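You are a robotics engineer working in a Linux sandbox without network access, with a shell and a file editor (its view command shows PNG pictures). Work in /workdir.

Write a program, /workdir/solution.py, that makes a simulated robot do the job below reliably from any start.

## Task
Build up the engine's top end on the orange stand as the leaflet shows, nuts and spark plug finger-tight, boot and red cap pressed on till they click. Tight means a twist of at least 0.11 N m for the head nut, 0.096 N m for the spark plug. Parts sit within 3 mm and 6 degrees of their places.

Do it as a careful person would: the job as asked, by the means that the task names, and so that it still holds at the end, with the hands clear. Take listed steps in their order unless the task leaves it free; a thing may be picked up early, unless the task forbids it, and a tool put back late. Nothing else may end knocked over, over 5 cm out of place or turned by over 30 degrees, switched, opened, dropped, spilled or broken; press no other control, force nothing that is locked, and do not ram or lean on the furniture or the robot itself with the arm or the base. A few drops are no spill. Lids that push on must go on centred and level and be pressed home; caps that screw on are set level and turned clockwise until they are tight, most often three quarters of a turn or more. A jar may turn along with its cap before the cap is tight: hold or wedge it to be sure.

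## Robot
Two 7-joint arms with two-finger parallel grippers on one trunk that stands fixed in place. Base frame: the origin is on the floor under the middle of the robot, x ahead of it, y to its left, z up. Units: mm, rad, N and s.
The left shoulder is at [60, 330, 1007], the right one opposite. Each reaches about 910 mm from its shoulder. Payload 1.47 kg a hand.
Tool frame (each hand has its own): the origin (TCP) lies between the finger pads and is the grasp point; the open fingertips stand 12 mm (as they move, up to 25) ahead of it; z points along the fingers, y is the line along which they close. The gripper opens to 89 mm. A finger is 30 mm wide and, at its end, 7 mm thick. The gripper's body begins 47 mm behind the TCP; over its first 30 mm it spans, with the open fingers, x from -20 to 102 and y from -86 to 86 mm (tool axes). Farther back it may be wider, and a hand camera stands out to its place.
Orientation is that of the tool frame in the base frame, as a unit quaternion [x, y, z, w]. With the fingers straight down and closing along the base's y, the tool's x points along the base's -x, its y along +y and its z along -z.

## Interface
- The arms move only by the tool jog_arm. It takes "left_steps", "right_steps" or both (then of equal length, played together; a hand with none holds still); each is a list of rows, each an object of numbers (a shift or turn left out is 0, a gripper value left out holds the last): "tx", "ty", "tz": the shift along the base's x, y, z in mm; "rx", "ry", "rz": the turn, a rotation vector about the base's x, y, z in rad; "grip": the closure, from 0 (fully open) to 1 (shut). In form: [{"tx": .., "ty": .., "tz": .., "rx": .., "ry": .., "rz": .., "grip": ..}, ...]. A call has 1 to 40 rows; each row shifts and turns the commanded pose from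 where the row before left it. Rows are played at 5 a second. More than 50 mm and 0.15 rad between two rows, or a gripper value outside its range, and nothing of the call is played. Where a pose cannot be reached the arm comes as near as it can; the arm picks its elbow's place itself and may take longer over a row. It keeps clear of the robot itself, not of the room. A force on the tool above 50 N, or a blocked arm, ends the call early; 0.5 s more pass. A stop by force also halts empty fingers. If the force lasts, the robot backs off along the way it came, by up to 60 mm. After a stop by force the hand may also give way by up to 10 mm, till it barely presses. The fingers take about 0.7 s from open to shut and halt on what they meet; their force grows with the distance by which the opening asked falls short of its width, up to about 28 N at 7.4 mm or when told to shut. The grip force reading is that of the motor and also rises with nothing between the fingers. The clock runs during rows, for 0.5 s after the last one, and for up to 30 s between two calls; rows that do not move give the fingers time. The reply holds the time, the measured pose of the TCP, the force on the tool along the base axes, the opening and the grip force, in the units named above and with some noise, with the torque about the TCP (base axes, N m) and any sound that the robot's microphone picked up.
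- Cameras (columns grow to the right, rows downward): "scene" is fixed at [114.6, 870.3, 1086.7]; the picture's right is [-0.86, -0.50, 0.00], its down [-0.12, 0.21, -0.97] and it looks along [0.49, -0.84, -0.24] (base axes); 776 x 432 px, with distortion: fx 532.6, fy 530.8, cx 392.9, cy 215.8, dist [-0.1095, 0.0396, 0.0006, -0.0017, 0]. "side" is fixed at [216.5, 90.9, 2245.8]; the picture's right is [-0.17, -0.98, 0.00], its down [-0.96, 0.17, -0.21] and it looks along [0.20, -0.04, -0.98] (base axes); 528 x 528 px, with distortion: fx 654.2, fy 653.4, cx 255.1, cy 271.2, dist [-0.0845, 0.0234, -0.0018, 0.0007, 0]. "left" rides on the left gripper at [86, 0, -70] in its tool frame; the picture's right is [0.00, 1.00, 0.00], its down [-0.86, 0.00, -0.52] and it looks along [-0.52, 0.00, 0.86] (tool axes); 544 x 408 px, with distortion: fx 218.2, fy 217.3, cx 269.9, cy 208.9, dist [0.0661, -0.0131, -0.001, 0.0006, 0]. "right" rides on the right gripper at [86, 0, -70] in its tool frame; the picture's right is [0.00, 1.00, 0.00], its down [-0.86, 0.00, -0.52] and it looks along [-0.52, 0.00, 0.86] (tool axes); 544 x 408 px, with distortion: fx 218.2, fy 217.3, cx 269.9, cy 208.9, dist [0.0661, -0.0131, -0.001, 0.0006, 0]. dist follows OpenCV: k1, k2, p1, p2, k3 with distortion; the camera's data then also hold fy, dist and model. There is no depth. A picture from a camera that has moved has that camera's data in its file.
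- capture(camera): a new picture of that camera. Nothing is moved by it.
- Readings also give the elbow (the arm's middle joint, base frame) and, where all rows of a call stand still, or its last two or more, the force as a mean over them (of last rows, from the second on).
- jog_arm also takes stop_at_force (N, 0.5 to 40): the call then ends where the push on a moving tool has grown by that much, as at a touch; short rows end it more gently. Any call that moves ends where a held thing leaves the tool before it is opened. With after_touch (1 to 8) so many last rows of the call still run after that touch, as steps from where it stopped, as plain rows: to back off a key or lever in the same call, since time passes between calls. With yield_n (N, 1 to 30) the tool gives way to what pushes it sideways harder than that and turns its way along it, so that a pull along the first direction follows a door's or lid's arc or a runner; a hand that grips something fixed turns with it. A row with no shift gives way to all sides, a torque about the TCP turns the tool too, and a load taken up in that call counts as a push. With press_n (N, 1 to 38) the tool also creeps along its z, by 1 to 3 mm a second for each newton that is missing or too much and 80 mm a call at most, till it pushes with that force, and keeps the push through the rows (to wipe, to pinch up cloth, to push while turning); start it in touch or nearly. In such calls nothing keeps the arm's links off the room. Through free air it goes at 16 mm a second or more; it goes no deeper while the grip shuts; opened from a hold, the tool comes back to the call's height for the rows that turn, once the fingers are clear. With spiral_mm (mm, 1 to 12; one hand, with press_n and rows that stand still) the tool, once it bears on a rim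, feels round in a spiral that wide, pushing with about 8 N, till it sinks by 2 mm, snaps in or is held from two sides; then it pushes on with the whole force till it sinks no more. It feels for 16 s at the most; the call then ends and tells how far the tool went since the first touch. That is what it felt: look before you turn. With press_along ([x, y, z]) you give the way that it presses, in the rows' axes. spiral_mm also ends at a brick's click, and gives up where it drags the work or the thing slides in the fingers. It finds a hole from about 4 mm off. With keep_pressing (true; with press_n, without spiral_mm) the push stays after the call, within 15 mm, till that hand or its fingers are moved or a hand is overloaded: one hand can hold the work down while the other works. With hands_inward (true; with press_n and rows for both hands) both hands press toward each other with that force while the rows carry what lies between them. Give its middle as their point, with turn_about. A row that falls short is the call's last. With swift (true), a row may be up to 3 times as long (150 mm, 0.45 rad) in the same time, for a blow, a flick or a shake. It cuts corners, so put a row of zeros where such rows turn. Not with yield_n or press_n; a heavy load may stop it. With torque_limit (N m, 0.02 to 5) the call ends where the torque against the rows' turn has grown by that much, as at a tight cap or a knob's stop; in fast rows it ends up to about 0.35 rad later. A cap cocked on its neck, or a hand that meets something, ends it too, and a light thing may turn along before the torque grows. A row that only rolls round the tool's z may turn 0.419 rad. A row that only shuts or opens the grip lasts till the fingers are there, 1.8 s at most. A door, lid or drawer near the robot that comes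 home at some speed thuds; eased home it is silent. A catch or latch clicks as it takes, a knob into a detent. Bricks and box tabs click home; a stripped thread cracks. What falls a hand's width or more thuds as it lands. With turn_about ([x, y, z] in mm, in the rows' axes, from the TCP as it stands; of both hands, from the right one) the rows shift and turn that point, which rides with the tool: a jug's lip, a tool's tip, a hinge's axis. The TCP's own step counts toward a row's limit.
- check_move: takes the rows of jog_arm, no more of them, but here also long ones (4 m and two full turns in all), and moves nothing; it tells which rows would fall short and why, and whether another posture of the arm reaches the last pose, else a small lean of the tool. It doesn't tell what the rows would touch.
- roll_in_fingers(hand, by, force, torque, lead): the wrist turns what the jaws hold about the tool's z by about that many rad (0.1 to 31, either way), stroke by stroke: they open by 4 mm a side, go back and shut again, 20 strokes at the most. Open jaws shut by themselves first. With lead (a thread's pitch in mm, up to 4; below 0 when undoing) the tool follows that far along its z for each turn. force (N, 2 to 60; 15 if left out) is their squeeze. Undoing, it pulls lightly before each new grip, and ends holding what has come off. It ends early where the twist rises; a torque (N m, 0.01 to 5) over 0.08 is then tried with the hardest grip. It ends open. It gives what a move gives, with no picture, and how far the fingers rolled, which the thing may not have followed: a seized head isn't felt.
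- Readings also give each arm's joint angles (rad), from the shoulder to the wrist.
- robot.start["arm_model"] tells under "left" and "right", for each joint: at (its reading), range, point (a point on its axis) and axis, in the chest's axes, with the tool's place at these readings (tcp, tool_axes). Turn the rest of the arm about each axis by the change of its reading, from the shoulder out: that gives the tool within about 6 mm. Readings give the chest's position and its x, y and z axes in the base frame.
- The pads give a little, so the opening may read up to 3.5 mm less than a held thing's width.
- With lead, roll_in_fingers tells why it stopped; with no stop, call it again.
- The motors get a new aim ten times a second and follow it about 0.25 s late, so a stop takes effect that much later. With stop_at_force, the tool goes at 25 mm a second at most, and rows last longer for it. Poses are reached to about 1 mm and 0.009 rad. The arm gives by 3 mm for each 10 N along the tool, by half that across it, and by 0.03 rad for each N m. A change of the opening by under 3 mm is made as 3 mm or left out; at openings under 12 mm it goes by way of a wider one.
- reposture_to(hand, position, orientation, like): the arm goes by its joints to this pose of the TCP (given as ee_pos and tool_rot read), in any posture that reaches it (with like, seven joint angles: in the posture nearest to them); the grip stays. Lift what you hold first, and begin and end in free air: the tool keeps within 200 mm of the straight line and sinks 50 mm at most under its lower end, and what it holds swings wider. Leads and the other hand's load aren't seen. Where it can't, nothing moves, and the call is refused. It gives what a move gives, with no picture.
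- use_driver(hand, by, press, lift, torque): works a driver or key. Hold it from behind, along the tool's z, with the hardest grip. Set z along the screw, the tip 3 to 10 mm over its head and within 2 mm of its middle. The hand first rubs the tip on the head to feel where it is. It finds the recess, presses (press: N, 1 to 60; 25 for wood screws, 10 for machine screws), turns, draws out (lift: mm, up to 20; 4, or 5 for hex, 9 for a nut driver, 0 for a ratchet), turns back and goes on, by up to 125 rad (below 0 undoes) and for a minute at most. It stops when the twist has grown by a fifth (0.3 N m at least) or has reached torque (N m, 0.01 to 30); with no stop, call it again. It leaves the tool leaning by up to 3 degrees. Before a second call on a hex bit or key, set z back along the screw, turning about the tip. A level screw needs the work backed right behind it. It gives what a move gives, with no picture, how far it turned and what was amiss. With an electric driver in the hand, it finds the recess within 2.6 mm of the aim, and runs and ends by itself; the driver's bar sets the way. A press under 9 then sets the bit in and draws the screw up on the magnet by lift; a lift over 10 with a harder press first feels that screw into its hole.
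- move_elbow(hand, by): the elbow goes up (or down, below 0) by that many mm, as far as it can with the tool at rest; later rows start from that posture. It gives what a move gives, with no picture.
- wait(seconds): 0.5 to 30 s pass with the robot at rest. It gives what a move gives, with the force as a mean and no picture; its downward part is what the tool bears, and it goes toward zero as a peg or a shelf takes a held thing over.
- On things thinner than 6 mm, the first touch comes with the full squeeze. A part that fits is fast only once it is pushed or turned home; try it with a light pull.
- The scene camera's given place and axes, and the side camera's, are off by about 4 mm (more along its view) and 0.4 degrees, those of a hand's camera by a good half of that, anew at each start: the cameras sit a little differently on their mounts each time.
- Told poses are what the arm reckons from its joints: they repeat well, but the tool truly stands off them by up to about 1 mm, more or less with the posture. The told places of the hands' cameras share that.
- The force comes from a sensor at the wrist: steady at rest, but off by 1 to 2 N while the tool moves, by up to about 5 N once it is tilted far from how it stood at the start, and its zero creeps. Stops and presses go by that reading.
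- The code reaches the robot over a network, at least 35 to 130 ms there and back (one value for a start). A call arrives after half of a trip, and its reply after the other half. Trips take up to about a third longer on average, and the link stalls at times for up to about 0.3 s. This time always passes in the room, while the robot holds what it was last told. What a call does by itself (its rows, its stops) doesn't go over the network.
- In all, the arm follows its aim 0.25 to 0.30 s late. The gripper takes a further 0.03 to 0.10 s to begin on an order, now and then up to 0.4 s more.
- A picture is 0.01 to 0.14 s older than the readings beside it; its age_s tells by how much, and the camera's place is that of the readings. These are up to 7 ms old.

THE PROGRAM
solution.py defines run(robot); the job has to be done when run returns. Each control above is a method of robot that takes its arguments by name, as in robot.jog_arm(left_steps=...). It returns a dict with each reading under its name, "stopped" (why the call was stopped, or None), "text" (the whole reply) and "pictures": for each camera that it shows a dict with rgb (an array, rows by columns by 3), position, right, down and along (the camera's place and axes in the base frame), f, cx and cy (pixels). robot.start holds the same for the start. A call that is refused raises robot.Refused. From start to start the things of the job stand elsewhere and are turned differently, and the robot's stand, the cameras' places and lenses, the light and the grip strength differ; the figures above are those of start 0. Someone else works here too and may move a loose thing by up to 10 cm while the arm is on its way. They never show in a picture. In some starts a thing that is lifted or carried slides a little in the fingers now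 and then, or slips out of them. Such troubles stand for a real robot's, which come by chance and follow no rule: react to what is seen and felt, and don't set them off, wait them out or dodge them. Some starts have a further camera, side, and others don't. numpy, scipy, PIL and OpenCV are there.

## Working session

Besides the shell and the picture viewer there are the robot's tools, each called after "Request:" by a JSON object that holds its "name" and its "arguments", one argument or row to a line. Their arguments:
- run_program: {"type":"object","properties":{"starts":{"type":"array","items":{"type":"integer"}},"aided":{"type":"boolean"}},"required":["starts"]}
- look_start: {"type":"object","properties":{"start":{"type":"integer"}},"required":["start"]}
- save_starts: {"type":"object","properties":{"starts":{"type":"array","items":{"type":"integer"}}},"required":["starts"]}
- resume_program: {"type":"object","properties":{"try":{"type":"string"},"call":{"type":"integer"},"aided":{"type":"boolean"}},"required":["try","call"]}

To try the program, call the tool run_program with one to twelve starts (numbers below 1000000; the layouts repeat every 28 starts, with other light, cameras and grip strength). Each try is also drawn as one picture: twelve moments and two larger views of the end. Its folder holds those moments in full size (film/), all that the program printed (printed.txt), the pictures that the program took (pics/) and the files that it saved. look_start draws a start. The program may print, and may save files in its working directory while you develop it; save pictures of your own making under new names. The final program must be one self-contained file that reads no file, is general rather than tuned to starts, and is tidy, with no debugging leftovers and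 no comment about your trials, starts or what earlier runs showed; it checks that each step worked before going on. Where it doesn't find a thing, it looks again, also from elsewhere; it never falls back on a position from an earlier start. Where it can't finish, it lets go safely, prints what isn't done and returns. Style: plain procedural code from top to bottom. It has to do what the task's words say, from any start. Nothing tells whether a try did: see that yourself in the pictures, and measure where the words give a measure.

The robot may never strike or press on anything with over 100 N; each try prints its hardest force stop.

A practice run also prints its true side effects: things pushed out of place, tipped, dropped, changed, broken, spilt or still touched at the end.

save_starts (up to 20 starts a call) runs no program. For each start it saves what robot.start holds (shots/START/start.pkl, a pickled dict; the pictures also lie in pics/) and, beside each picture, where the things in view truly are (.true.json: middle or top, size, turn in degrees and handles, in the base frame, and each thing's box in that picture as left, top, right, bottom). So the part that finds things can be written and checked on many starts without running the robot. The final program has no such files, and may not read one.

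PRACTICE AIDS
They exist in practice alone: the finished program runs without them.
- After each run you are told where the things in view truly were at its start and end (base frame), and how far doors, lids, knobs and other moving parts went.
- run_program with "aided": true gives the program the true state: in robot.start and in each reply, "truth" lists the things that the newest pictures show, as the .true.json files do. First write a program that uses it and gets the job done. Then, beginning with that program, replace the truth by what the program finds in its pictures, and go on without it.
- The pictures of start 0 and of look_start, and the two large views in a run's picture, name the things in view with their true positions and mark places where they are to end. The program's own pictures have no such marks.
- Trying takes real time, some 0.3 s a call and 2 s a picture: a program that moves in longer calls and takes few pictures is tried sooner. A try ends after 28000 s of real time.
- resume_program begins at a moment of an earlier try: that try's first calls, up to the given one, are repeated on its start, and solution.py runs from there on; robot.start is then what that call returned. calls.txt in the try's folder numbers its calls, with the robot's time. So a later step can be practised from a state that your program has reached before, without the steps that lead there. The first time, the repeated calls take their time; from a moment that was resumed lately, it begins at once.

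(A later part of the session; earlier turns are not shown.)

```bash
cd /workdir; cat src/f_plan.py src/e_space.py
```

```text
# ---------------------------------------------------------------- planning grasps

ANY_WAY = tuple(range(0, 180, 15))


def grip_kind(site, width, half, turns=ANY_WAY, depth=7.0, slide=12, lean=37.5, enough=1.0, least=0.4,
              thin=False, keep_off=(), overhang=0.0, cost=0.0):
    """A way to hold a part.

    The pads close along the y axis of the site (a pose in the part's frame, which may be turned about the
    part's axis) on faces that reach half = (x, z) from it. The fingertips may reach depth past the site and
    slide aside from it. They should cover enough of those faces, no less than the least share of that, and
    none of the points to keep off. For a thin part they may go down till they touch what it lies on. The part is
    wider than its holder by overhang.
    """
    faces = np.array(list(itertools.product(np.linspace(-half[0], half[0], 7), [0], np.linspace(-half[1], half[1], 7))))
    return {"site": site, "width": width, "faces": faces, "turns": turns, "depth": depth, "enough": enough,
            "least": least, "thin": thin, "keep off": np.reshape(keep_off, (-1, 3)), "overhang": overhang, "cost": cost,
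            "slides": np.arange(-slide, slide + 1, 3), "leans": np.arange(-min(lean, 30), lean + 1, 7.5)}


def end_pinch(length):
    return grip_kind(frame(UP * length / 2, turn("x", 90)), length, (2, 2), (0,), 5.0, 12, 30, cost=2.0)


GASKET_GRIPS = [grip_kind(frame(UP * 0.7), 86.0, (30, 0), (0, 90), 11.0, 33, 45, 0.42, thin=True),
                grip_kind(frame((0, 32.4, 0.7)), 21.2, (13, 0), (0, 90, 180, 270), 6.0, 0, 7.5, thin=True, cost=1.0)]
GRIPS = {
    "cap": [grip_kind(frame(UP * 7), 31.0, (0, 5.5), depth=6.0),
            grip_kind(frame(UP * 7), 31.0, (0, 5.5), (0,), 14.0, 15, cost=0.5)],
    "dowel": [grip_kind(frame(UP * 8), 12.0, (0, 6)), end_pinch(16.0)],
    "base gasket": GASKET_GRIPS,
    "barrel": [grip_kind(frame((0, 32.3, 54)), 27.0, (11, 5), (0, 90, 180, 270), 9.5, 0, 15)],
    "head gasket": GASKET_GRIPS,
    "head": [grip_kind(frame(UP * 19.3), 78.4, (12, 3), (90,), 4.0, 12, 45, 0.6, 0.2)],
    "washer": [grip_kind(frame(UP), 17.0, (1, 0.5), depth=3.5, lean=30, least=0.7, thin=True, overhang=4.0)],
    "nut": [grip_kind(frame(UP * 12), 15.0, (0, 10)), end_pinch(27.5)],
    "plug": [grip_kind(frame(UP * 40), 10.5, (0, 10), keep_off=[(x, 0, -12) for x in (-8, 0, 8)]),
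             grip_kind(frame(UP * 23), 17.5, (0, 4), cost=0.5)],
    "boot": [grip_kind(frame(UP * 26), 19.5, (0, 10), depth=8.5)],
}


def is_round(kind):
    return kind not in SYMMETRY


def levelled(item):
    """A part's pose; a round one that doesn't stand upright is rolled so that its y axis is level."""
    axis = item["pose"][:3, 2]
    if not is_round(item["kind"]) or abs(axis[2]) > 0.97:
        return item["pose"]
    y = unit(np.cross(UP, axis))
    return frame(item["pose"][:3, 3], np.c_[np.cross(y, axis), y, axis])


def insets(poses, points, width):
    """How far inside the pads' outline the points lie, for each pose of the tool."""
    local = (points - poses[:, None, :3, 3]) @ poses[:, :3, :3]
    return np.minimum(15 - np.abs(local[..., 0]), fingertip(width) - local[..., 2])


def grasps_at(space, site, up, grip):
    """The free grasps at one site of a part: poses of the tool, openings, widths, touches and costs."""
    width, poses, costs = grip["width"], [], []
    for across in (site[:3, 1], -site[:3, 1]):
        axes = np.c_[np.cross(across, up), across, up]
        for lean in grip["leans"]:
            rotation = axes @ turn("y", -lean) @ DOWN
            corner = 15 * abs(np.sin(np.radians(lean)))
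            for slide in grip["slides"]:
                tip = site[:3, 3] + axes @ (slide, 0, corner - grip["depth"])
                poses.append(frame(tip - fingertip(width) * rotation[:, 2], rotation))
                costs.append(grip["cost"] + max(lean, -1.5 * lean) / 30 + abs(slide) / 60 + 12 * across[2] ** 2)
    poses, found = np.array(poses), []
    for spare, extra in ((14, 0.0), (7, 0.7)):
        opening = min(width + spare, OPEN)
        at_most, easily = headroom(space, poses, opening, width + grip["overhang"])
        for higher in [0, 2, 4] + [6] * (grip["depth"] > 10) + [-CLEARANCE] * grip["thin"]:
            rise, touching = np.maximum(-at_most, 0) + higher, higher < 0
            raised = poses.copy()
            raised[:, :3, 3] += np.outer(rise, up)
            covered = ramp(insets(raised, carry(site, grip["faces"]), width), 0, 3.5).mean(1) / grip["enough"]
            good = (covered > 0.22) & (at_most < 0) if touching else covered > grip["least"]
            good &= (insets(raised, carry(site, grip["keep off"]), width) < -1.5).all(1)
            cost = costs + 3 * np.maximum(1 - covered, 0) + extra + 1.0 * (easily + rise < -0.5) + 0.7 * touching
            found += [(pose, opening, width, touching, price) for pose, price in zip(raised[good], cost[good])]
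        poses, costs = poses[at_most < -1], np.array(costs)[at_most < -1]
        if opening == OPEN or not len(poses):
            break
    return found


def rough_grips(item):
    """Grips that serve only to lay a part aside: on a gasket's faces, or level across a small part in any direction."""
    if item["kind"].endswith("gasket"):
        return [grip_kind(frame(out * heading(angle) + UP * 0.7, turn("z", angle - 90) @ turn("x", -90)), GASKET,
                          (8, 6), (0, 90, 180, 270), 8.0, 12, 45) for angle, out in ((0, 35), (45, 46))]
    corners, back = carry(item["pose"], item["model"]["corners"]), np.linalg.inv(levelled(item))
    sites = [frame(middle_of(item), turn("z", angle)) for angle in ANY_WAY]
    return [grip_kind(back @ site, np.ptp(corners @ site[:3, 1]).round(), (2, 2), (0,), 5.0, 9, 45, cost=3.0)
            for site in sites]


def grasps(space, item, like=None):
    """The free grasps of a part; with like, only those that close much as that pose of the tool does."""
    found, rolls = [], is_round(item["kind"])
    for grip in GRIPS[item["kind"]] + (rough_grips(item) if item.get("rough") else []):
        for angle in grip["turns"]:
            site = levelled(item) @ frame(rotation=turn("z", angle)) @ grip["site"]
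            up = unit(UP - site[2, 1] * site[:3, 1]) if rolls else site[:3, 2]
            level = abs(site[2, 1]) < (0.55 if rolls else 0.8 if item.get("rough") else 0.35) and up[2] > 0.3
            if level and (like is None or abs(site[:3, 1] @ like[:3, 1]) > 0.97):
                found += grasps_at(space, site, up, grip)
    return found


def alike(kind, pose, steps=15):
    """The poses in which a part fills the same place."""
    poses = [pose @ frame(rotation=turn("z", angle)) for angle in range(0, 360, SYMMETRY.get(kind, steps))]
    if kind == "dowel":
        poses += [other @ frame(UP * 16, DOWN) for other in poses]
    return np.array(poses)


def awkwardness(job, hand, poses, rise, slack=0):
    """The arm's strain at these poses; infinite near a pose that it has failed to reach."""
    cost = strain(job["shoulders"][hand], poses, rise, slack)
    for pose in job["banned"][hand]:
        near = np.linalg.norm((poses - pose)[:, :2, 3], axis=1) < 50
        cost[near & (apart(poses[:, :3, :3], pose[:3, :3]) < 20)] = np.inf
    return cost


def best_release(job, space, hand, holds, widths, costs, goal, slack=0):
    """Which hold to use and at which target, so that the hand is free and in reach there.

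    A hold is the tool's pose in the part's frame. The goal has the targets (poses of the part), how far over
    them the part comes in, how far over them it may be let go, and the cost of each mm of that.
    Returns the whole cost, the hold's number, the tool's pose at the target and how far over it to let go.
    """
    poses = (goal["targets"] @ holds[:, None]).reshape(-1, 4, 4)
    index = np.arange(len(poses)) // len(goal["targets"])
    least = costs[index] + awkwardness(job, hand, poses, goal["entry"] + 10, slack)
    least[(poses[:, 2, 2] > 0.3) | (poses[:, 2, 0] < -0.7)] = np.inf  # the fingers up, or the camera underneath
    order, best = np.argsort(least), (11.0 + 3 * slack, None, None, None)
    for start in range(0, len(order), 600):
        some = order[start:start + 600]
        some = some[least[some] < best[0]]
        for width in set(widths[index[some]]):
            group = some[widths[index[some]] == width]
            at_most, easily = headroom(space, poses[group], min(width + 6, OPEN), width, slack)
            drop = np.maximum(-at_most, 0)
            cost = least[group] + np.minimum(goal["drop cost"] * drop, 4) + 0.7 * (easily + drop < -0.5)
            cost += np.where(drop > goal["drop"] + slack, np.inf, 2.0 * (drop > goal["drop"]))
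            if cost.min() < best[0]:
                best = (cost.min(), index[group][cost.argmin()], poses[group][cost.argmin()], drop[cost.argmin()])
        if not len(some):
            break
    return best


def best_plan(job, item, goal, hands=HANDS, like=None):
    """The easiest way for one hand to take a part and bring it to the goal, or None.

    With like, the tool is to take it turned much as in that pose. A grasp that was tried before costs more.
    """
    space = free_space(job, everything(job, but=item))
    found, plans = grasps(space, item, like), []
    if not found:
        return None
    poses, openings, widths, touches, costs = map(np.array, zip(*found))
    for pose in job["tried"]:
        near = np.linalg.norm((poses - pose)[:, :3, 3], axis=1) < 25
        costs += near & (np.abs(poses[:, :3, 1] @ pose[:3, 1]) > 0.98)
    for hand in hands:
        turning = apart(poses[:, :3, :3], tool_pose(job, hand)[:3, :3])
        cost = costs + awkwardness(job, hand, poses, 50) + turning / 400
        if like is not None:
            cost += np.linalg.norm((poses - like)[:, :3, 3], axis=1) / 60
        some = np.flatnonzero(np.isfinite(cost) & (like is None or apart(poses[:, :3, :3], like[:3, :3]) < 18))
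        holds = np.linalg.inv(levelled(item)) @ poses[some]
        whole, chosen, release, _ = best_release(job, space, hand, holds, widths[some], cost[some], goal)
        if chosen is not None:
            best = some[chosen]
            plans.append({"cost": whole, "hand": hand, "item": item, "pose": poses[best], "release": release,
                          "opening": openings[best], "width": widths[best], "touching": touches[best]})
    return min(plans, key=lambda plan: plan["cost"], default=None)


def step(kind, spot, seat, entry, press, drop=0.5, drop_cost=0.0, tight=None):
    """A part's way onto the engine, with heights over the bench.

    It comes in at the entry and is pushed toward its seat with press. It may be let go up to drop over the seat.
    A screwed part then goes on down till it is tight.
    """
    return {"kind": kind, "seat": frame((*spot, seat)), "entry": entry - seat, "press": press,
            "drop": drop, "drop cost": drop_cost, "tight": frame((*spot, tight or seat))}


CLICKING = ("cap", "boot")
BARREL_TOP = DECK + GASKET + BARREL
HEAD_FOOT = BARREL_TOP + GASKET
STEPS = (
    [step("cap", NECK, 64.3, NECK_TOP, 25)]
    + [step("dowel", stud, DECK - 8, STUD_TOP, 5, 85, 0.01) for stud in STUDS[:2]]
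    + [step("base gasket", (0, 0), DECK, STUD_TOP, 5, 75, 0.4), step("barrel", (0, 0), DECK + GASKET, STUD_TOP, 8)]
    + [step("dowel", stud, BARREL_TOP - 8, STUD_TOP, 5, 28, 0.03) for stud in STUDS[:2]]
    + [step("head gasket", (0, 0), BARREL_TOP, STUD_TOP, 5, 22, 0.4), step("head", (0, 0), HEAD_FOOT, STUD_TOP, 8)]
    + [step("washer", stud, HEAD_FOOT + HEAD_PLATE, STUD_TOP, 0, 15.0, 0.25) for stud in STUDS]
    + [step("nut", stud, STUD_TOP - 4.5, STUD_TOP, 4, tight=HEAD_FOOT + HEAD_PLATE + 2) for stud in STUDS]
    + [step("plug", (0, 0), HEAD_FOOT + 20.2, HEAD_FOOT + HEAD, 4, tight=HEAD_FOOT + 14.7),
       step("boot", (0, 0), HEAD_FOOT + 45.7, HEAD_FOOT + 74.7, 25)]
)


def goal_of(job, task):
    return dict(task, targets=alike(task["kind"], job["engine"]["pose"] @ task["seat"]))


def with_part(whole, kind, pose):
    """A model with a part added at a pose in its frame."""
    def moved(body):
        return solid(carry(pose, body["corners"]))

    edges = [outline(moved(edge["body"]), edge["shade"]) if "body" in edge else
             {**edge, "from": carry(pose, edge["from"]), "to": carry(pose, edge["to"])}
             for edge in MODELS[kind]["edges"] if kind in SYMMETRY or kind == "plug"]
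    return model(whole["solids"] + [moved(body) for body in MODELS[kind]["solids"]], whole["edges"] + edges)


def screwing_poses(engine):
    """The tool straight over each stud and rolled all round, as when it turns a nut."""
    return np.array([engine @ frame((*stud, STUD_TOP + 26), turn("z", angle) @ DOWN)
                     for stud in STUDS for angle in range(0, 360, 20)])


def swept_plate(engine, shift):
    corners = carry(engine["pose"], oblong(-79, 79, -96, 66, 0))
    return np.vstack([corners, corners + shift])


def highest_within(space, corners):
    """The highest point of a height map inside the hull of these corners."""
    mask = np.zeros(space["tight"].shape, np.uint8)
    cv2.fillConvexPoly(mask, cv2.convexHull(np.rint(corners[:, :2] - space["low"])[:, ::-1].astype(np.int32)), 1)
    return space["tight"][mask > 0].max()


def best_slide(job):
    """The hand that is to turn the nuts, and the least slide of the stand that lets it reach every stud."""
    engine, options = job["engine"], []
    fixed = free_space(job, job["boards"] + job["clutter"])
    loose = free_space(job, job["parts"])
    for hand, shift in itertools.product(HANDS, itertools.product(range(-160, 1, 5), range(-30, 31, 5), [0])):
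        poses = screwing_poses(shifted(engine["pose"], shift))
        lack = max(12 - spare_reach(job["shoulders"][hand], poses[::18]).min(), 0)
        options.append((np.linalg.norm(shift) + 20 * lack, hand, np.array(shift, float), poses))
    best = (np.inf, HANDS[0], np.zeros(3))
    for cost, hand, shift, poses in sorted(options, key=lambda option: option[0]):
        if cost > best[0]:
            break
        way = swept_plate(engine, shift)
        if shift.any() and highest_within(fixed, way) > job["bench"] + 1:
            continue
        cost += 30 * (shift.any() and highest_within(loose, way) > job["bench"] + 1)
        cost += 200 * (gaps(fixed, "wide", poses, hand_points(27, 27)[1]).min() < 10)
        best = min(best, (cost, hand, shift), key=lambda option: option[0])
    return best[1:]


def resting(item):
    """How a part would rest at the origin: upright if it stands so now, else on its side with its top toward +x."""
    kind, rise = item["kind"], item["pose"][2, 2]
    stands = kind not in LYING_RADIUS or (abs(rise) if kind == "dowel" else rise) > 0.8
    return np.eye(4) if stands else lying(kind, np.zeros(3), 0, 0)


def free_places(job, things, size, inside, inward=0.0):
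    """Some places so far inside the boards that have so much room to these things, the nearer ones first.

    With inward, places near the robot's middle line count for more.
    """
    space, places = free_space(job, things), []
    room = cv2.distanceTransform((space["wide"] < job["bench"] + BOARD + 1).astype(np.uint8), cv2.DIST_L2, 5)
    for _, board in itertools.product(range(3), job["boards"]):
        cells = np.argwhere(room > size)
        offsets = (cells + space["low"] - board["pose"][:2, 3]) @ board["pose"][:2, :2]
        cells = cells[np.abs(offsets).max(1) < 150 - inside]
        if len(cells):
            far = np.abs(cells + space["low"]) @ [0.1 + inward, inward]
            best = cells[(np.minimum(room[tuple(cells.T)], size + 17) - far).argmax()]
            places.append(np.r_[best + space["low"], job["bench"] + BOARD])
            cv2.circle(room, best[::-1].tolist(), 60, 0, -1)
    return places


def tipped(item, tilt):
    """The poses of a part that stands on its edge, tilted so far from lying flat at the origin."""
    rotations = [turn("z", way) @ turn("x", tilt) @ turn("z", -way) for way in range(0, 360, 45)]
    return [frame(UP * (3 - (item["model"]["corners"] @ rotation[2]).min()), rotation) for rotation in rotations]


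def goal_aside(job, item, inward=0.0, tilt=0):
    """Free places on the boards where a part can be laid down, or set on its edge with a tilt so that it tips over.

    A gasket may lie on a holder or over a board's edge.
    """
    kind, rest = item["kind"], levelled(dict(item, pose=resting(item)))
    size = np.abs(item["model"]["corners"] - item["model"]["middle"]).max() + 6
    angles = range(-90, 91, 30) if rest[2, 2] < 0.8 else range(0, 360, 30)
    if kind.endswith("gasket"):
        others = [other for other in everything(job, item) if other["kind"] != "board"]
        places = free_places(job, others, size, 80 if tilt else 10, inward)
        targets = [settled(job, kind, standing(place, 0, angle)) for place in places for angle in angles]
    else:
        places = free_places(job, everything(job, item), size, 80 if tilt else 30, inward)
        targets = [frame(place, turn("z", angle)) @ rest for place in places for angle in angles]
    if tilt:
        targets = [target @ pose for target in targets for pose in tipped(item, tilt)]
    return {"targets": np.reshape(targets, (-1, 4, 4)), "entry": 30, "drop": 12.0, "drop cost": 0.5, "tilt": tilt}


def plan_aside(job, item, onward=None):
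    """A plan and a goal for laying a part aside; if it can be, where either hand can take it on to the onward goal."""
    left = dict(job, parts=[other for other in job["parts"] if other is not item])
    for inward in (0.0, 0.4) if onward else ():
        goal = goal_aside(job, item, inward)
        for _ in range(12):
            plan = best_plan(job, item, goal)
            if plan is None:
                break
            target = plan["release"] @ np.linalg.inv(plan["pose"]) @ levelled(item)
            same = np.array([np.abs(alike(item["kind"], other) - target).max((1, 2)).min() < 0.1
                             for other in goal["targets"]])
            if best_plan(left, dict(item, pose=target), onward):
                return plan, dict(goal, targets=goal["targets"][same])
            goal = dict(goal, targets=goal["targets"][~same])
    for tilt in (0, 35, 50) if item.get("rough") else (0,):
        goal = goal_aside(job, item, tilt=tilt)
        plan = best_plan(job, item, goal)
        if plan:
            return plan, goal
    return None, None


def can_take(job, item, others):
    """Whether a hand can reach a grasp of a part that is free of the other things."""
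    poses = np.array([found[0] for found in grasps(free_space(job, others), item)])
    return len(poses) > 0 and any(np.isfinite(awkwardness(job, hand, poses, 50)).any() for hand in HANDS)


def drag_targets(job, item):
    """Where a part could be dragged to, the best first: a gasket till it overhangs a board, others just aside."""
    pose, options = item["pose"], []
    if item["kind"].endswith("gasket"):
        for board, side, along in itertools.product(job["boards"], range(0, 360, 90), range(-140, 141, 20)):
            target = frame(carry(board["pose"], turn("z", side) @ (140, along, BOARD)), pose[:3, :3])
            options.append((np.linalg.norm((target - pose)[:3, 3]), target))
    else:
        for length, way in itertools.product((40, 70, 120), range(0, 360, 30)):
            shift = length * heading(way)
            sinks = ground(job, pose[:3, 3]) - ground(job, pose[:3, 3] + shift)
            options.append((length + shift[0], shifted(pose, shift - UP * sinks)))
    return [target for _, target in sorted(options, key=lambda option: option[0])]


def dragging_poses(item, opening):
    """The tool with its fingertips in a gasket's bore or on top of another part, and how far it leans."""
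    flat = item["kind"].endswith("gasket")
    top = np.r_[middle_of(item)[:2], carry(item["pose"], item["model"]["corners"])[:, 2].max() - GASKET * flat]
    ways = list(itertools.product(range(0, 360, 30), (0, 15, 30, 45)))
    poses = [frame(top - 15 * flat * heading(angle), turn("z", angle) @ turn("y", -lean) @ DOWN)
             @ frame((15 * (flat or lean > 0), 0, -fingertip(opening))) for angle, lean in ways]
    return np.array(poses), np.array(ways)[:, 1]


def dragged(item, target, share=1.0):
    """The level motion that takes a part a share of its way to a target."""
    middle, angle = middle_of(item), wrapped(bearing(target[:3, 0]) - bearing(item["pose"][:3, 0]))
    shift = (carry(target, item["model"]["middle"]) - middle) * LEVEL
    return frame(middle + share * shift, turn("z", share * angle)) @ frame(-middle)


def plan_drag(job, item):
    """A way to drag a part to where it can be taken: the hand, its opening and first pose, and the part's target."""
    kind, others = item["kind"], everything(job, item)
    space, opening = free_space(job, others), 26 if kind.endswith("gasket") else 4
    points = (surface(item["model"]["solids"], 3) if is_round(kind) else underside(kind)).astype(np.float32)
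    poses, leans = dragging_poses(item, opening)
    free = headroom(space, poses, opening, opening)[0] > -2
    for target in drag_targets(job, item):
        way = np.array([dragged(item, target, share) @ item["pose"] for share in np.linspace(0, 1, 25)])
        room = gaps(space, "bare", way, points)
        if room.min() < min(room[0], 0) - 1.5:
            continue
        ends = dragged(item, target) @ poses
        leads = (poses[:, :3, 0] @ unit((target - item["pose"])[:3, 3]) < 0) | (leans == 0) | is_round(kind)
        usable = free & leads & (headroom(space, ends, opening, opening)[0] > -2)
        costs = [np.where(usable, awkwardness(job, hand, poses, 50) + awkwardness(job, hand, ends, 40), np.inf)
                 + leans / 30 for hand in HANDS]
        if np.isfinite(costs).any() and can_take(job, dict(item, pose=target), others):
            hand, best = np.unravel_index(np.argmin(costs), np.shape(costs))
            return HANDS[hand], opening, poses[best], target
    return None

# ---------------------------------------------------------------- free space and reach

MARGINS = {"bare": 0, "tight": 1, "easy": 3, "wide": 7}  # by how much things are widened in the height maps
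CLEARANCE = 1.2  # under the fingertips
WRIST_BACK, WRIST_ASIDE = 247, 76  # where the wrist joint is from the TCP
WRIST_POINTS = np.vstack([circle(radius, -np.sqrt(78 ** 2 - radius ** 2), sides=12) for radius in (15, 40, 65)])


def surface(solids, spacing):
    """Points all over these solids, their corners and edges first."""
    corners, edges, faces = [body["corners"] for body in solids], [], []
    for triangle in np.vstack([points[ConvexHull(points).simplices] for points in corners]):
        count = int(np.ptp(triangle, axis=0).max() / spacing) + 1
        weights = np.array([(i, j, count - i - j) for i in range(count + 1) for j in range(count + 1 - i)]) / count
        edges.append(weights[weights.min(1) == 0] @ triangle)
        faces.append(weights[weights.min(1) > 0] @ triangle)
    points = np.vstack(corners + edges + faces)
    return points[np.unique(np.floor(points / spacing), axis=0, return_index=True)[1]].astype(np.float32)


@functools.lru_cache(None)
def hand_points(opening, closed, spacing=9):
    """Points on the fingertips, and on the rest of the hand, in the tool's frame."""
    solids = finger_solids(opening, closed)
    knuckles = [block(20, 30, -42, 42, -75, -45)] if closed < 60 else []
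    return surface(solids[:2] + solids[3:5], 3), surface(solids[2::3] + knuckles + HAND_SOLIDS, spacing)


def everything(world, but=None):
    things = world["boards"] + world["clutter"] + world["parts"] + [world["engine"]]
    return [item for item in things if item and item is not but]


def free_space(world, things):
    """Height maps of these things on the bench, 1 mm a cell."""
    low = world["low"]
    heights = np.full((world["high"] - low).astype(int), world["bench"], np.float32)
    for item in things:
        for body in item["model"]["solids"]:
            corners = carry(item["pose"], body["corners"])
            mask = np.zeros(heights.shape, np.uint8)
            hull = cv2.convexHull(np.rint(corners[:, :2] - low)[:, ::-1].astype(np.int32))
            y, x, width, height = cv2.boundingRect(cv2.fillConvexPoly(mask, hull, 1))
            cells = np.argwhere(mask[x:x + height, y:y + width]) + [x, y]
            planes = body["planes"] @ np.linalg.inv(item["pose"])
            planes = planes[planes[:, 2] > 0.15]
            tops = -(((cells + low) @ planes[:, :2].T + planes[:, 3]) / planes[:, 2])
            heights[tuple(cells.T)] = np.maximum(heights[tuple(cells.T)], tops.min(1, initial=corners[:, 2].max()))
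    space = {name: cv2.dilate(heights, cv2.getStructuringElement(cv2.MORPH_ELLIPSE, (2 * by + 1, 2 * by + 1)))
             for name, by in MARGINS.items()}
    return dict(space, low=low)


def gaps(space, margin, poses, points):
    """For each pose, the least height of the points over a height map."""
    heights, result = space[margin], []
    for start in range(0, len(poses), 50):
        some = poses[start:start + 50].astype(np.float32)
        x, y, z = np.moveaxis(some[:, :3, :3] @ points.T + some[:, :3, 3:], 1, 0)
        rows = np.clip(x + float(0.5 - space["low"][0]), 0, heights.shape[0] - 1).astype(np.int32)
        columns = np.clip(y + float(0.5 - space["low"][1]), 0, heights.shape[1] - 1).astype(np.int32)
        result.append((z - heights.ravel()[rows * heights.shape[1] + columns]).min(1))
    return np.concatenate(result)


def wrist_room(space, poses):
    """How far the wrist is over the things, in the posture in which it hangs lowest behind a level tool."""
    along, centres = poses[:, :3, 2], np.tile(np.eye(4), (len(poses), 1, 1))
    centres[:, :3, 3] = poses[:, :3, 3] - WRIST_BACK * along - WRIST_ASIDE * unit(UP - along * along[:, 2:])
    return np.where(along[:, 2] > -0.7, gaps(space, "wide", centres, WRIST_POINTS), np.inf)


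def headroom(space, poses, opening, closed, slack=0):
    """How far the hand could sink from each pose: at most, and with room to spare round the fingers."""
    tips, rest = hand_points(opening, closed, 5 if slack else 9)
    body = np.minimum(gaps(space, "easy" if slack else "wide", poses, rest), wrist_room(space, poses) + 2 * slack) - 3
    return [np.minimum(gaps(space, margin, poses, tips) - CLEARANCE, body) for margin in ("tight", "easy")]


def spare_reach(shoulder, poses):
    """How much farther the arm could stretch at these poses of its tool."""
    arm = poses[..., :3, 3] - WRIST_BACK * poses[..., :3, 2] - shoulder
    along = (arm * poses[..., :3, 2]).sum(-1)
    across = np.sqrt(np.maximum((arm * arm).sum(-1) - along ** 2, 0))
    return 649 - np.hypot(across - WRIST_ASIDE, along)


def twist(shoulder, poses):
    """How far the tool is rolled from having its camera on the side away from the shoulder."""
    x, z = poses[..., :3, 0], poses[..., :3, 2]
    level = x + x[..., 2:] / (1.001 - z[..., 2:]) * (z - UP)
    return wrapped(bearing(level) - bearing(poses[..., :3, 3] - shoulder))


def strain(shoulder, poses, rise, slack):
    """A cost for how awkward these poses, and the same ones raised, are for the arm; infinite if it can't."""
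    raised = poses.copy()
    raised[..., 2, 3] += rise
    spare = np.minimum(spare_reach(shoulder, poses), spare_reach(shoulder, raised))
    rolled = np.abs(twist(shoulder, poses))
    aside = np.linalg.norm(np.cross(poses[..., :3, 2], unit((poses[..., :3, 3] - shoulder) * LEVEL)) * UP, axis=-1)
    cost = np.maximum(25 - spare, 0) / 25 + np.maximum(rolled - 110, 0) / 30 + np.maximum(300 - 649 + spare, 0) / 50
    return np.where((spare > 6 - 3 * slack) & (rolled < 158 + 3 * slack), cost + aside ** 2, np.inf)


def swing(pose):
    """The rotation vector by which the tool leans from straight down."""
    return unit(np.cross(-UP, pose[:3, 2])) * np.arccos(np.clip(-pose[2, 2], -1, 1))


def route(space, shoulder, start, goal, points, pull):
    """Poses from over the start to over the goal that keep the points clear of the bench's things.

    The way bends toward the shoulder by pull, and the tool never rolls through the wrist's dead side.
    """
    ends = np.array([start, goal])
    swings, twists = np.array([swing(start), swing(goal)]), twist(shoulder, ends)
    turning = np.degrees(np.linalg.norm(swings[1] - swings[0])) + abs(twists[1] - twists[0])
    share = np.linspace(0, 1, int(max(np.linalg.norm(goal[:3, 3] - start[:3, 3]) / 12, turning / 2.5, pull / 5)) + 2)
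    weights = np.c_[1 - share, share]
    places = weights @ ends[:, :3, 3]
    places += pull * np.sin(np.pi * share)[:, None] * unit((shoulder - places) * LEVEL)
    rolls = turn("z", (weights @ twists + bearing(places - shoulder))[:, None])
    poses = np.array([frame(place, Rotation.from_rotvec(lean).as_matrix() @ roll @ DOWN)
                      for place, lean, roll in zip(places, weights @ swings, rolls)])
    length = np.linalg.norm((goal - start)[:2, 3]) + 2 * turning + pull
    for _ in range(2):
        clear = poses[:, 2, 3] - gaps(space, "wide", poses, points) + min(4 + length / 5, 25)
        poses[:, 2, 3] = np.maximum(poses[:, 2, 3], maximum_filter1d(clear, 9))
        inward = unit((shoulder - poses[:, :3, 3]) * LEVEL)
        poses[:, :3, 3] += inward * np.maximum(4 - spare_reach(shoulder, poses), 0)[:, None]
    return poses
```

```bash
cd /workdir; cat src/i_steps.py
```

```text
# ---------------------------------------------------------------- handling the parts

def approach(job, plan, goal):
    """Brings the hand over a part, looking at it from nearer each time. Returns the plan as it then stands."""
    item, height = plan["item"], 60
    for _ in range(6):
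        hand, pose, opening = plan["hand"], plan["pose"], plan["opening"]
        if height > 30:
            travel(job, hand, clear_over(job, hand, shifted(pose, UP * height), opening, 15), opening, [pose])
        else:
            above = shifted(pose, UP * height)
            move(job, hand, frame(np.r_[above[:2, 3], tool_pose(job, hand)[2, 3]], above[:3, :3]), 0.7)
            if feel_down(job, hand, tool_pose(job, hand)[2, 3] - above[2, 3], 5):
                move(job, hand, shifted(tool_pose(job, hand), UP * 20))
        look_again(job, hand, item)
        plan = best_plan(job, item, goal, [hand], pose) or best_plan(job, item, goal)
        if plan is None:
            raise Missed(f"the {item['kind']} can't be taken as it lies")
        near = (plan["hand"] == hand and apart(plan["pose"][:3, :3], pose[:3, :3]) < 18
                and np.linalg.norm((plan["pose"] - pose)[:2, 3]) < 16)
        if near and height < 60:
            return plan
        height = 24 if near else 60
    raise Missed(f"the {item['kind']} can't be made out")


def way_out(pose):
    """The steepest way up along the fingers' pads."""
    return unit(UP - pose[2, 1] * pose[:3, 1])


def pick(job, plan, goal):
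    """Takes a part and lifts it."""
    plan = approach(job, plan, goal)
    hand, item, pose, width = plan["hand"], plan["item"], plan["pose"], plan["width"]
    way = way_out(pose)
    item.update(views=[], confirmed=False, tries=item.get("tries", 0) + 1)
    job["tried"].append(pose)
    if abs(opening_of(job, hand) - plan["opening"]) > 2:
        play(job, hand, [closure(plan["opening"])])
    thin = GRIPS[item["kind"]][0]["thin"]
    settle(job, hand, shifted(pose, 22 * way), 0.5 if thin else 0.9)
    touched = feel_down(job, hand, (tool_pose(job, hand) - pose)[:3, 3] @ way + 4 * plan["touching"], 4, way)
    if touched and height_of(job, hand) - pose[2, 3] > 3 + fingertip(opening_of(job, hand)) - fingertip(width):
        move(job, hand, shifted(pose, 40 * way), 0.4)
        raise Missed(f"the fingers met something beside the {item['kind']}")
    if thin and not touched:
        settle(job, hand, pose, 0.6, (1, 1, 1))
    taken = tool_pose(job, hand)
    hold = frame((np.linalg.inv(taken) @ pose)[:3, 3] * [1, 0, 1]) @ np.linalg.inv(pose) @ levelled(item)
    asked = width - 5 if plan["touching"] or width < 4 else width - 7 if width > 80 else 0
    creeping = [closure(width + by) for by in (5, 2, -1) if width + by < plan["opening"] - 3]
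    play(job, hand, ([row(-2.5 * way), row()] + creeping if touched and plan["touching"] else []) + [closure(asked)])
    least = min(8, width - 7) if item.get("rough") else width - (11 if item["kind"] in CLICKING else 7)
    if not max(least, asked + 2.5) < opening_of(job, hand) < width + 3:
        play(job, hand, [closure(plan["opening"])] + [row(10 * way)] * 4)
        raise Missed(f"the fingers didn't get hold of the {item['kind']}")
    job["load"] = dict(thing(item["kind"], hold), hand=hand, width=width, asked=asked, rested=item["pose"],
                       taken=taken, tries=item["tries"])
    play(job, hand, [row(8 * way)] * 2 + [row(15 * UP)] * 2)
    job["parts"] = [other for other in job["parts"] if other is not item]


def release_pose(job, goal):
    """The tool's best pose for bringing its load to one of the goal's targets."""
    load = job["load"]
    pose = best_release(job, free_space(job, everything(job)), load["hand"], np.linalg.inv(load["pose"])[None],
                        np.array([load["width"]]), np.zeros(1), goal, slack=2)[2]
    if pose is None:
        raise Missed(f"the {load['kind']} can't be put down as it is held")
    return pose


def let_go(job, rise):
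    """Opens the fingers a little and lifts them off the load. Returns where that was let go."""
    load, job["load"] = job["load"], None
    hand = load["hand"]
    pose = tool_pose(job, hand) @ load["pose"]
    count, way = int(rise // 12) + 1, way_out(tool_pose(job, hand))
    play(job, hand, [closure(load["width"] + 7), row(), row(4 * way)] + [row(rise / count * way)] * count)
    return pose


def lay_down(job, goal=None):
    """Lays the load down at a goal. With none, it goes back where it was taken, unless that was on the engine."""
    load = job["load"]
    if goal is None and load["rested"][2, 3] < job["bench"] + 40:
        pose = load["taken"]
    else:
        pose = release_pose(job, goal or goal_aside(job, dict(load, pose=load["rested"])))
    travel(job, load["hand"], shifted(pose, 25 * UP), onward=[pose])
    settle(job, load["hand"], shifted(pose, 20 * UP), 0.9)
    feel_down(job, load["hand"], 21, 3)
    target = pose @ load["pose"]
    let_go(job, 35)
    if not (goal and goal["tilt"]):  # what tips over has to be looked for
        job["parts"].append(dict(thing(load["kind"], target), views=[], tries=0 if goal else load["tries"]))


def set_aside(job, item, onward=None):
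    """Moves a part to where it is out of the way and easy to take."""
    plan, goal = plan_aside(job, item, onward)
    if plan is None:
        return False
    pick(job, plan, goal)
    lay_down(job, goal)
    return True


def drag(job, item):
    """Drags a part with the fingertips to where it can be taken. False if there is no such way."""
    plan = plan_drag(job, item)
    if plan is None:
        return False
    hand, opening, pose, target = plan
    travel(job, hand, clear_over(job, hand, shifted(pose, 50 * UP), opening, 15), opening, [pose])
    planned = dict(item)
    look_again(job, hand, item)
    if np.linalg.norm(middle_of(item) - middle_of(planned)) > 4:
        return True
    settle(job, hand, shifted(pose, middle_of(item) - middle_of(planned) + 15 * UP), 0.9)
    feel_down(job, hand, 19, 3)
    way = [dragged(planned, target, share) @ tool_pose(job, hand) for share in np.linspace(0, 1, 5)]
    play(job, hand, rows_along(way, 0.15), press_n=6, press_along=[0, 0, -1])
    play(job, hand, [row(5 * UP)] + [row(15 * UP)] * 3)
    item.update(pose=target, views=[], tries=0, reviewed=False, rough=False)
    look_again(job, hand, item)
    return True


def line_up(job, task):
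    """Brings the load just over its place, by sight. Returns the tool's pose at the seat and where to let go."""
    load, over = job["load"], UP * (task["entry"] + 8)
    hand, pose = load["hand"], release_pose(job, goal_of(job, task))
    for attempt in range(5):
        travel(job, hand, shifted(pose, over), onward=[pose])
        view = look(job, hand)
        sight_load(job, view)
        if (pose @ load["pose"])[2, 2] < 0 and task["kind"] != "dowel":
            raise Missed(f"the {task['kind']} is upside down")
        if not sight_engine(job, [view], task["seat"][:3, 3] + UP * task["entry"]) and attempt == 0:
            find_engine_again(job)
            pose = release_pose(job, goal_of(job, task))
            continue
        poses = alike(task["kind"], job["engine"]["pose"] @ task["seat"], 1) @ np.linalg.inv(load["pose"])
        before, pose = pose, poses[apart(poses[:, :3, :3], pose[:3, :3]).argmin()]
        space = free_space(job, everything(job))
        drop = -headroom(space, pose[None], min(load["width"] + 6, OPEN), load["width"], slack=2)[0][0]
        if drop > task["drop"] + 4:
            pose = release_pose(job, goal_of(job, task))
        elif np.linalg.norm((pose - before)[:3, 3]) < 5 + attempt and apart(pose[:3, :3], before[:3, :3]) < 4 + attempt:
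            settle(job, hand, shifted(pose, over - 2 * UP))
            return pose, float(np.clip(drop, 0, task["drop"]))
    raise Missed(f"the {task['kind']} can't be lined up")


def feel_round(job, hand, press):
    """Feels for the hole under the load and pushes it in. Returns the reply."""
    return call(job, "jog_arm", **{hand + "_steps": [row()] * 3}, press_n=press, spiral_mm=3, press_along=[0, 0, -1])


def lower(job, task, seat_z, drop):
    """Lowers the load toward its seat, feeling round where it bears on a rim. Tells whether it got there."""
    hand, kind = job["load"]["hand"], task["kind"]
    loose = kind == "dowel" or drop > 8.2
    level = seat_z + (drop if loose else min(drop, 5))
    for _ in range(8):
        before = height_of(job, hand)
        feel_down(job, hand, before - (level if loose else seat_z - 3), 4)
        if height_of(job, hand) < level + 2:
            return True
        if before - height_of(job, hand) < 1.5:
            before = height_of(job, hand)
            in_hole = feel_round(job, hand, task["press"])["stopped"]
            sunk = before - height_of(job, hand)
            if height_of(job, hand) < level + (4 if in_hole and sunk < 1 else 2):
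                return True
            if sunk < 1:
                return False
    return False


def slip_on(job, level, leeway):
    """Lowers a washer over its stud's tip till the fingers meet the fins. False if it bears on the tip."""
    hand = job["load"]["hand"]
    for _ in range(3):
        play(job, hand, [row(-UP)] * int(height_of(job, hand) - level + 2.5), stop_at_force=2)
        if height_of(job, hand) < level + leeway:
            return True
    return False


def push_on(job, task, seat_z):
    """Pushes the held cap or boot onto its place. Tells whether it is on, clicked home or not."""
    hand = job["load"]["hand"]
    job["clicked"] = False
    feel_down(job, hand, height_of(job, hand) - seat_z - 1, 4)
    for press in (task["press"], 35):
        if not job["clicked"]:
            feel_round(job, hand, press)
    return job["clicked"] or height_of(job, hand) < seat_z + 5


def press_home(job, task):
    """Presses the cap or the boot with the shut fingers till it clicks."""
    hand = job["turner"]
    top = carry(job["engine"]["pose"] @ task["seat"], UP * 2 * MODELS[task["kind"]]["middle"][2])
    pose = frame(top + UP * (fingertip(4) + 15), turn("z", bearing(top - job["shoulders"][hand])) @ DOWN)
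    travel(job, hand, pose, 4)
    feel_down(job, hand, 17, 4)
    for press in (task["press"], 35):
        if not job["clicked"]:
            play(job, hand, [row()] * 8, press_n=press)
    move(job, hand, shifted(pose, 10 * UP), 0.4)
    if not job["clicked"]:
        print(f"the {task['kind']} was pressed, but no click was heard")


def rub_home(job, task, pose):
    """Rubs a gasket that hangs on a dowel from its pose down into its place, under the fingertips."""
    hand, seat = job["turner"], job["engine"]["pose"] @ task["seat"]
    poses = alike(task["kind"], seat) @ frame(UP * (task["entry"] + fingertip(76) + 10), DOWN)
    over = poses[np.abs(twist(job["shoulders"][hand], poses)).argmin()]
    travel(job, hand, over, 76)
    settle(job, hand, over)
    feel_down(job, hand, task["entry"] + 10, 4)
    way = [dragged(thing(task["kind"], pose), seat, share) @ tool_pose(job, hand) for share in (0, 1)]
    play(job, hand, [row()] * 3 + rows_along(way, 0.05) + [row()] * 3, press_n=5, press_along=[0, 0, -1])
    for _ in range(2):
        if height_of(job, hand) > seat[2, 3] + GASKET + fingertip(76) + 2:
            feel_round(job, hand, task["press"])
    move(job, hand, over, 0.4)


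def unhook(job, task, pose):
    """Strokes over a washer that hangs aslant on its stud's tip, from its low side on, so that it tips and falls."""
    hand, way = job["turner"], -unit(pose[:3, 2] * LEVEL)
    start = carry(job["engine"]["pose"] @ task["seat"], UP * (task["entry"] + fingertip(4) + 1.2)) - 15 * way
    poses = np.array([frame(start, turn("z", bearing(way) + angle) @ DOWN) for angle in (-90, 90)])
    start = poses[np.abs(twist(job["shoulders"][hand], poses)).argmin()]
    travel(job, hand, shifted(start, 15 * UP), 4)
    settle(job, hand, start, 0.6, (0.5, 0.5, 1))
    play(job, hand, [row(1.5 * way)] * 12, stop_at_force=8)
    play(job, hand, [row(8 * UP)] * 2 + [closure(30)])


def put(job, task):
    """Brings the load into its place on the engine and lets go of it."""
    hand = job["load"]["hand"]
    for attempt in range(3):
        pose, drop = line_up(job, task)
        if task["kind"] == "washer":
            there = slip_on(job, pose[2, 3] + drop, 0.3 + attempt)
        else:
            there = push_on(job, task, pose[2, 3]) if task["kind"] in CLICKING else lower(job, task, pose[2, 3], drop)
        if there:
            let_go(job, min(pose[2, 3] + task["entry"] + 35 - height_of(job, hand), 70))
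            return
        now = tool_pose(job, hand)
        move(job, hand, shifted(now, UP * (pose[2, 3] + task["entry"] + 8 - now[2, 3])), 0.3)
    raise Missed(f"the {task['kind']} doesn't go into its place")


def dowel_is_felt(job, seat):
    """Whether the fingers, shut round a stud just over its foot, find a dowel's width there."""
    space, grip = free_space(job, everything(job)), grip_kind(np.eye(4), 12.0, (0, 1.5), depth=3.0, lean=45, least=0.6)
    sites = [job["engine"]["pose"] @ seat @ frame(UP * 13, turn("z", angle)) for angle in ANY_WAY]
    ways = [(cost + awkwardness(job, hand, pose[None], 80)[0], hand, pose, opening)
            for site in sites for pose, opening, _, _, cost in grasps_at(space, site, UP, grip) for hand in HANDS]
    if not ways:
        return False
    _, hand, pose, opening = min(ways, key=lambda way: way[0])
    over = clear_over(job, hand, pose, opening, 10)
    travel(job, hand, over, opening, [pose])
    settle(job, hand, frame(np.r_[pose[:2, 3], over[2, 3]], pose[:3, :3]))
    feel_down(job, hand, height_of(job, hand) - pose[2, 3], 4)
    play(job, hand, [closure(0)])
    width = opening_of(job, hand)
    play(job, hand, [closure(opening), row()] + rows_along([pose, over], 0.3))
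    return 9.5 < width < 14


def check_seat(job, hand, task, seat, rolls=(None, -60, 60)):
    """Looks whether a part sits at a seat (a pose in the engine's frame); else it is a loose part again.

    It looks with the tool rolled so far from facing outward; for None, from where the hand is.
    A gasket or a washer that hangs over its seat is helped down.
    """
    kind, engine, views, found = task["kind"], job["engine"], [], None
    shape, rolls = with_part(engine["model"], kind, seat), list(rolls) * (2 if kind == "washer" else 1)
    while rolls:
        roll = rolls.pop(0)
        if roll is not None:
            place = (engine["pose"] @ seat)[:3, 3]
            over = frame(place, turn("z", bearing(place - job["shoulders"][hand]) + roll) @ DOWN)
            over[2, 3] = job["bench"] + max(STUD_TOP, seat[2, 3] + 2 * MODELS[kind]["middle"][2]) + 35
            travel(job, hand, clear_over(job, hand, over, opening_of(job, hand), 15))
        view = look(job, hand)
        sight_engine(job, [view], seat[:3, 3], shape)
        views.append(in_frame(view, engine["pose"]))
        found = seen_at(job, kind, seat, views)
        if found and np.linalg.norm((found["pose"] - seat)[:3, 3]) < 2.5 and found["pose"][2, 2] > 0.994:
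            return
        hangs = found and rolls and np.linalg.norm((found["pose"] - seat)[:2, 3]) < 3
        if hangs and kind.endswith("gasket"):
            rub_home(job, task, engine["pose"] @ found["pose"])
            views = []
        elif hangs and kind == "washer" and found["pose"][2, 2] < 0.9 and len(views) > 1:
            unhook(job, task, engine["pose"] @ found["pose"])
            views = []
    if kind == "dowel" and dowel_is_felt(job, seat):
        return
    if found:
        job["parts"].append(dict(found, pose=engine["pose"] @ found["pose"], views=[]))
    raise Missed(f"the {kind} isn't seen in its place")


def stroke(job, hand, opening):
    """Takes a new grip and turns clockwise. Returns the angle (rad) and the twist (N m); None if nothing is there."""
    back = 2.65 - (1 if hand == "left" else -1) * job["now"][hand + "_joint angles"][6]
    count = int(abs(back) // 0.415) + 1
    play(job, hand, [closure(opening)] + [row(spin=UP * back / count)] * count + [row(), closure(0)])
    if opening_of(job, hand) < 9:
        return None
    start, twists = job["now"][hand + "_joint angles"][6], [0.0]
    if play(job, hand, [row(spin=UP * -0.415)] * 13, torque_limit=0.12):
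        for count in (3, 1, 1, 1, 1):
            play(job, hand, [row(spin=UP * -0.05)] * count)
            twists.append(job["now"][hand + "_moment"][2])
            if twists[-1] > 0.18:
                break
    return abs(job["now"][hand + "_joint angles"][6] - start), max(twists)


def screw_down(job, task):
    """Turns a nut or the plug clockwise with the fingers, stroke by stroke, until it is tight."""
    kind, hand, engine = task["kind"], job["turner"], job["engine"]
    opening, tips = 23 if kind == "nut" else 27, job["bench"] + HEAD_FOOT + HEAD + 4.2
    top = task["seat"] @ frame(UP * (2 * MODELS[kind]["middle"][2] + 6 + fingertip(opening)))
    rotation = turn("z", bearing((engine["pose"] @ top)[:3, 3] - job["shoulders"][hand]) + 40) @ DOWN
    shape = with_part(engine["model"], kind, task["seat"])
    for _ in range(3):
        hover = frame((engine["pose"] @ top)[:3, 3], rotation)
        travel(job, hand, hover, opening)
        if not sight_engine(job, [look(job, hand)], task["seat"][:3, 3], shape):
            find_engine_again(job)
        elif np.linalg.norm((engine["pose"] @ top - hover)[:3, 3]) < 6:
            break
    hover = frame((engine["pose"] @ top)[:3, 3], rotation)
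    settle(job, hand, hover)
    feel_down(job, hand, height_of(job, hand) - fingertip(opening) - tips, 4)
    turned, twisted = 0.0, 0.0
    while turned < 65 and twisted < 0.14 and height_of(job, hand) < tips + fingertip(opening) + 5:
        result = stroke(job, hand, opening)
        if result is None:
            break
        turned, twisted = turned + max(result[0], 2), result[1]
    count = int((hover[2, 3] - tips - 20) // 10) + 1
    play(job, hand, [closure(opening), row()] + [row(10 * UP)] * count)
    if twisted < 0.14:
        check_seat(job, hand, task, task["seat"])
        job["parts"].append(dict(thing(kind, engine["pose"] @ task["seat"]), views=[]))
        raise Missed(f"the {kind} doesn't take the thread")
    if turned < 25:
        check_seat(job, hand, task, task["tight"])


def choose(job, task):
    """The plan for the easiest of the parts that a step could use, or None."""
    goal, plans = goal_of(job, task), []
    usable = [item for item in job["parts"]
              if item["kind"] == task["kind"] and item.get("tries", 0) < 3 and not item.get("rough")]
    for item in sorted(usable, key=lambda item: -item["score"]):
        plans += [plan for plan in [best_plan(job, item, goal)] if plan]
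        if plans and plans[-1]["cost"] < 3:
            break
    return min(plans, key=lambda plan: plan["cost"] + plan["item"].get("tries", 0), default=None)


def make_room(job, task):
    """Does something about parts that can't be fitted as they lie. False if there is nothing to be done.

    It lays one of them aside, looks at one from near, lays a neighbour aside, takes one roughly or drags one away.
    """
    stuck = [item for item in job["parts"] if item["kind"] == task["kind"]]
    if any(set_aside(job, item, goal_of(job, task)) for item in stuck if item.get("tries", 0) < 4):
        return True
    for item in stuck:
        if not item.get("reviewed"):
            item["reviewed"] = True
            hand = min(HANDS, key=lambda hand: np.linalg.norm(job["shoulders"][hand] - middle_of(item)))
            stand_over(job, hand, middle_of(item) + (-25, 0, 150))
            look_again(job, hand, item)
            return True
    for item in stuck:
        for other in neighbours(job["parts"], middle_of(item), 75):
            in_way = other["kind"] not in (item["kind"], "washer") and not can_take(job, item, everything(job, item))
            if in_way and can_take(job, item, [one for one in everything(job, item) if one is not other]):
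                if set_aside(job, other):
                    return True
    for item in stuck:
        item["tries"] = 0
        if item["kind"] not in ("washer", "head") and not item.get("rough"):
            item["rough"] = True
            return True
    return any(drag(job, item) for item in stuck if middle_of(item)[2] < job["bench"] + 40)


def install(job, task, plan):
    """Takes a part, puts it in its place and makes it fast. One that slips out over its place may fall into it."""
    pick(job, plan, goal_of(job, task))
    hand, job["clicked"] = job["load"]["hand"], False
    try:
        put(job, task)
    except Missed as reason:
        away = (tool_pose(job, hand) - job["engine"]["pose"] @ task["seat"])[:2, 3]
        if job["load"] or np.linalg.norm(away) > 60:
            raise
        print(f"{reason} over its place")
        check_seat(job, hand, task, task["seat"], (0, -60, 60))
    if task["kind"] in CLICKING and not job["clicked"]:
        hand = job["turner"]
        press_home(job, task)
    if task["kind"] in ("nut", "plug"):
        screw_down(job, task)
    else:
        check_seat(job, hand, task, task["seat"])
    job["engine"]["model"] = with_part(job["engine"]["model"], task["kind"], task["tight"])


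def do_step(job, task):
    """Fits one part, trying again where a try goes wrong."""
    dead_ends = 0
    for attempt in range(24):
        try:
            if job["load"]:
                lay_down(job)
            if attempt in (9, 17) or not any(item["kind"] == task["kind"] for item in job["parts"]):
                search(job)
            if not any(item["kind"] == task["kind"] for item in job["parts"]):
                raise Failed(f"no {task['kind']} can be found")
            plan = choose(job, task)
            if plan:
                install(job, task, plan)
                return
            if not make_room(job, task):
                dead_ends += 1
                if dead_ends > 3:
                    break
                job["mistakes"] += [item for item in job["parts"] if item["kind"] == task["kind"] and dead_ends == 1]
                search(job)
        except (Missed, job["robot"].Refused) as reason:
            print(f"{reason}; trying again")
    raise Failed(f"the {task['kind']} couldn't be fitted")


def slide_stand(job, shift):
    """Draws the stand nearer by the engine's piston."""
    engine, options = job["engine"], []
    for hand, angle, (lean, z) in itertools.product(HANDS, range(0, 360, 90), ((0, 118), (10, 120), (20, 130))):
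        pose = engine["pose"] @ frame(UP * z, turn("z", angle) @ turn("y", -lean) @ DOWN)
        options.append((awkwardness(job, hand, pose[None], 198 - z)[0] + lean / 15, hand, pose, 198 - z))
    _, hand, pose, over = min(options, key=lambda option: option[0])
    travel(job, hand, shifted(pose, UP * over), 62)
    before = engine["pose"]
    if not sight_engine(job, [look(job, hand)], (0, 0, 117)):
        find_engine_again(job)
        return
    pose = engine["pose"] @ np.linalg.inv(before) @ pose
    settle(job, hand, shifted(pose, UP * over))
    feel_down(job, hand, over, 6)
    play(job, hand, [closure(0)])
    start = tool_pose(job, hand)
    if start[2, 3] < pose[2, 3] + 6 and 42 < opening_of(job, hand) < 52:
        move(job, hand, shifted(start, shift + 4 * unit(shift)), 0.2)
        engine["pose"] = shifted(engine["pose"], (tool_pose(job, hand) - start)[:3, 3] * LEVEL)
        move(job, hand, shifted(tool_pose(job, hand), -3 * unit(shift)))
    play(job, hand, [closure(62), row()] + [row(UP * over / 6)] * 6)
    sight_engine(job, [look(job, hand)])


def in_the_way(job, shift):
    """The parts that the stand would run into, or that would lie too near the built engine to be taken."""
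    engine, shape = job["engine"], job["engine"]["model"]
    for task in STEPS:
        shape = with_part(shape, task["kind"], task["tight"])
    built = thing("engine", shifted(engine["pose"], shift), shape)
    return [item for item in neighbours(job["parts"], built["pose"][:3, 3], 150 + np.linalg.norm(shift))
            if shift.any() and highest_within(free_space(job, [item]), swept_plate(engine, shift)) > job["bench"] + 1
            or is_round(item["kind"]) and not can_take(job, item, job["boards"] + [built])]


def bring_in_reach(job):
    """Makes sure that one hand can stand straight over every stud, as it must to turn the nuts."""
    for _ in range(8):
        job["turner"], shift = best_slide(job)
        shift *= np.linalg.norm(shift) >= 8
        try:
            if any(set_aside(job, item) for item in in_the_way(job, shift)):
                continue
            if not shift.any():
                return
            slide_stand(job, shift)
        except Missed as reason:
            print(f"{reason}; trying again")
            if job["load"]:
                lay_down(job)


def order_washers(job):
    """Puts those studs first that the washers are the hardest to bring to, for they are to have the first choice."""
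    def ease(task):
        plans = [best_plan(job, item, goal_of(job, task)) for item in job["parts"] if item["kind"] == "washer"]
        return sum(20 - plan["cost"] for plan in plans if plan)

    count = sum(task["kind"] == "washer" for task in job["to do"])
    job["to do"][:count] = sorted(job["to do"][:count], key=ease)


def finish(job):
    """Lays down what is still held and takes both hands clear."""
    try:
        if job["load"]:
            lay_down(job)
        for hand in HANDS:
            park(job, hand)
    except (Missed, job["robot"].Refused) as reason:
        print(f"the hands can't be taken clear: {reason}")


def run(robot):
    chest = np.array(robot.start["chest position"], float)
    job = {"robot": robot, "now": dict(robot.start), "to do": list(STEPS), "load": None, "clicked": False,
           "shoulders": {"left": chest + (60, 330, 0), "right": chest + (60, -330, 0)}, "cameras": {},
           "banned": {hand: [] for hand in HANDS}, "tried": [], "mistakes": [],
           "offsets": np.array([(60, 60, 40), (-50, -60, -45), (0, 110, 90)]),
           "bench": chest[2] - 267, "low": np.array([0.0, -700.0]), "high": np.array([1000.0, 700.0]),
           "engine": None, "boards": [], "clutter": [], "parts": []}
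    try:
        survey(job)
        bring_in_reach(job)
        while job["to do"]:
            if job["to do"][0]["kind"] == "washer":
                order_washers(job)
            do_step(job, job["to do"][0])
            print(f"fitted: {job['to do'].pop(0)['kind']}")
    except (Failed, Missed, robot.Refused) as reason:
        print(f"stopped: {reason}")
        print("not done: " + ", ".join(task["kind"] for task in job["to do"]))
    finish(job)
```

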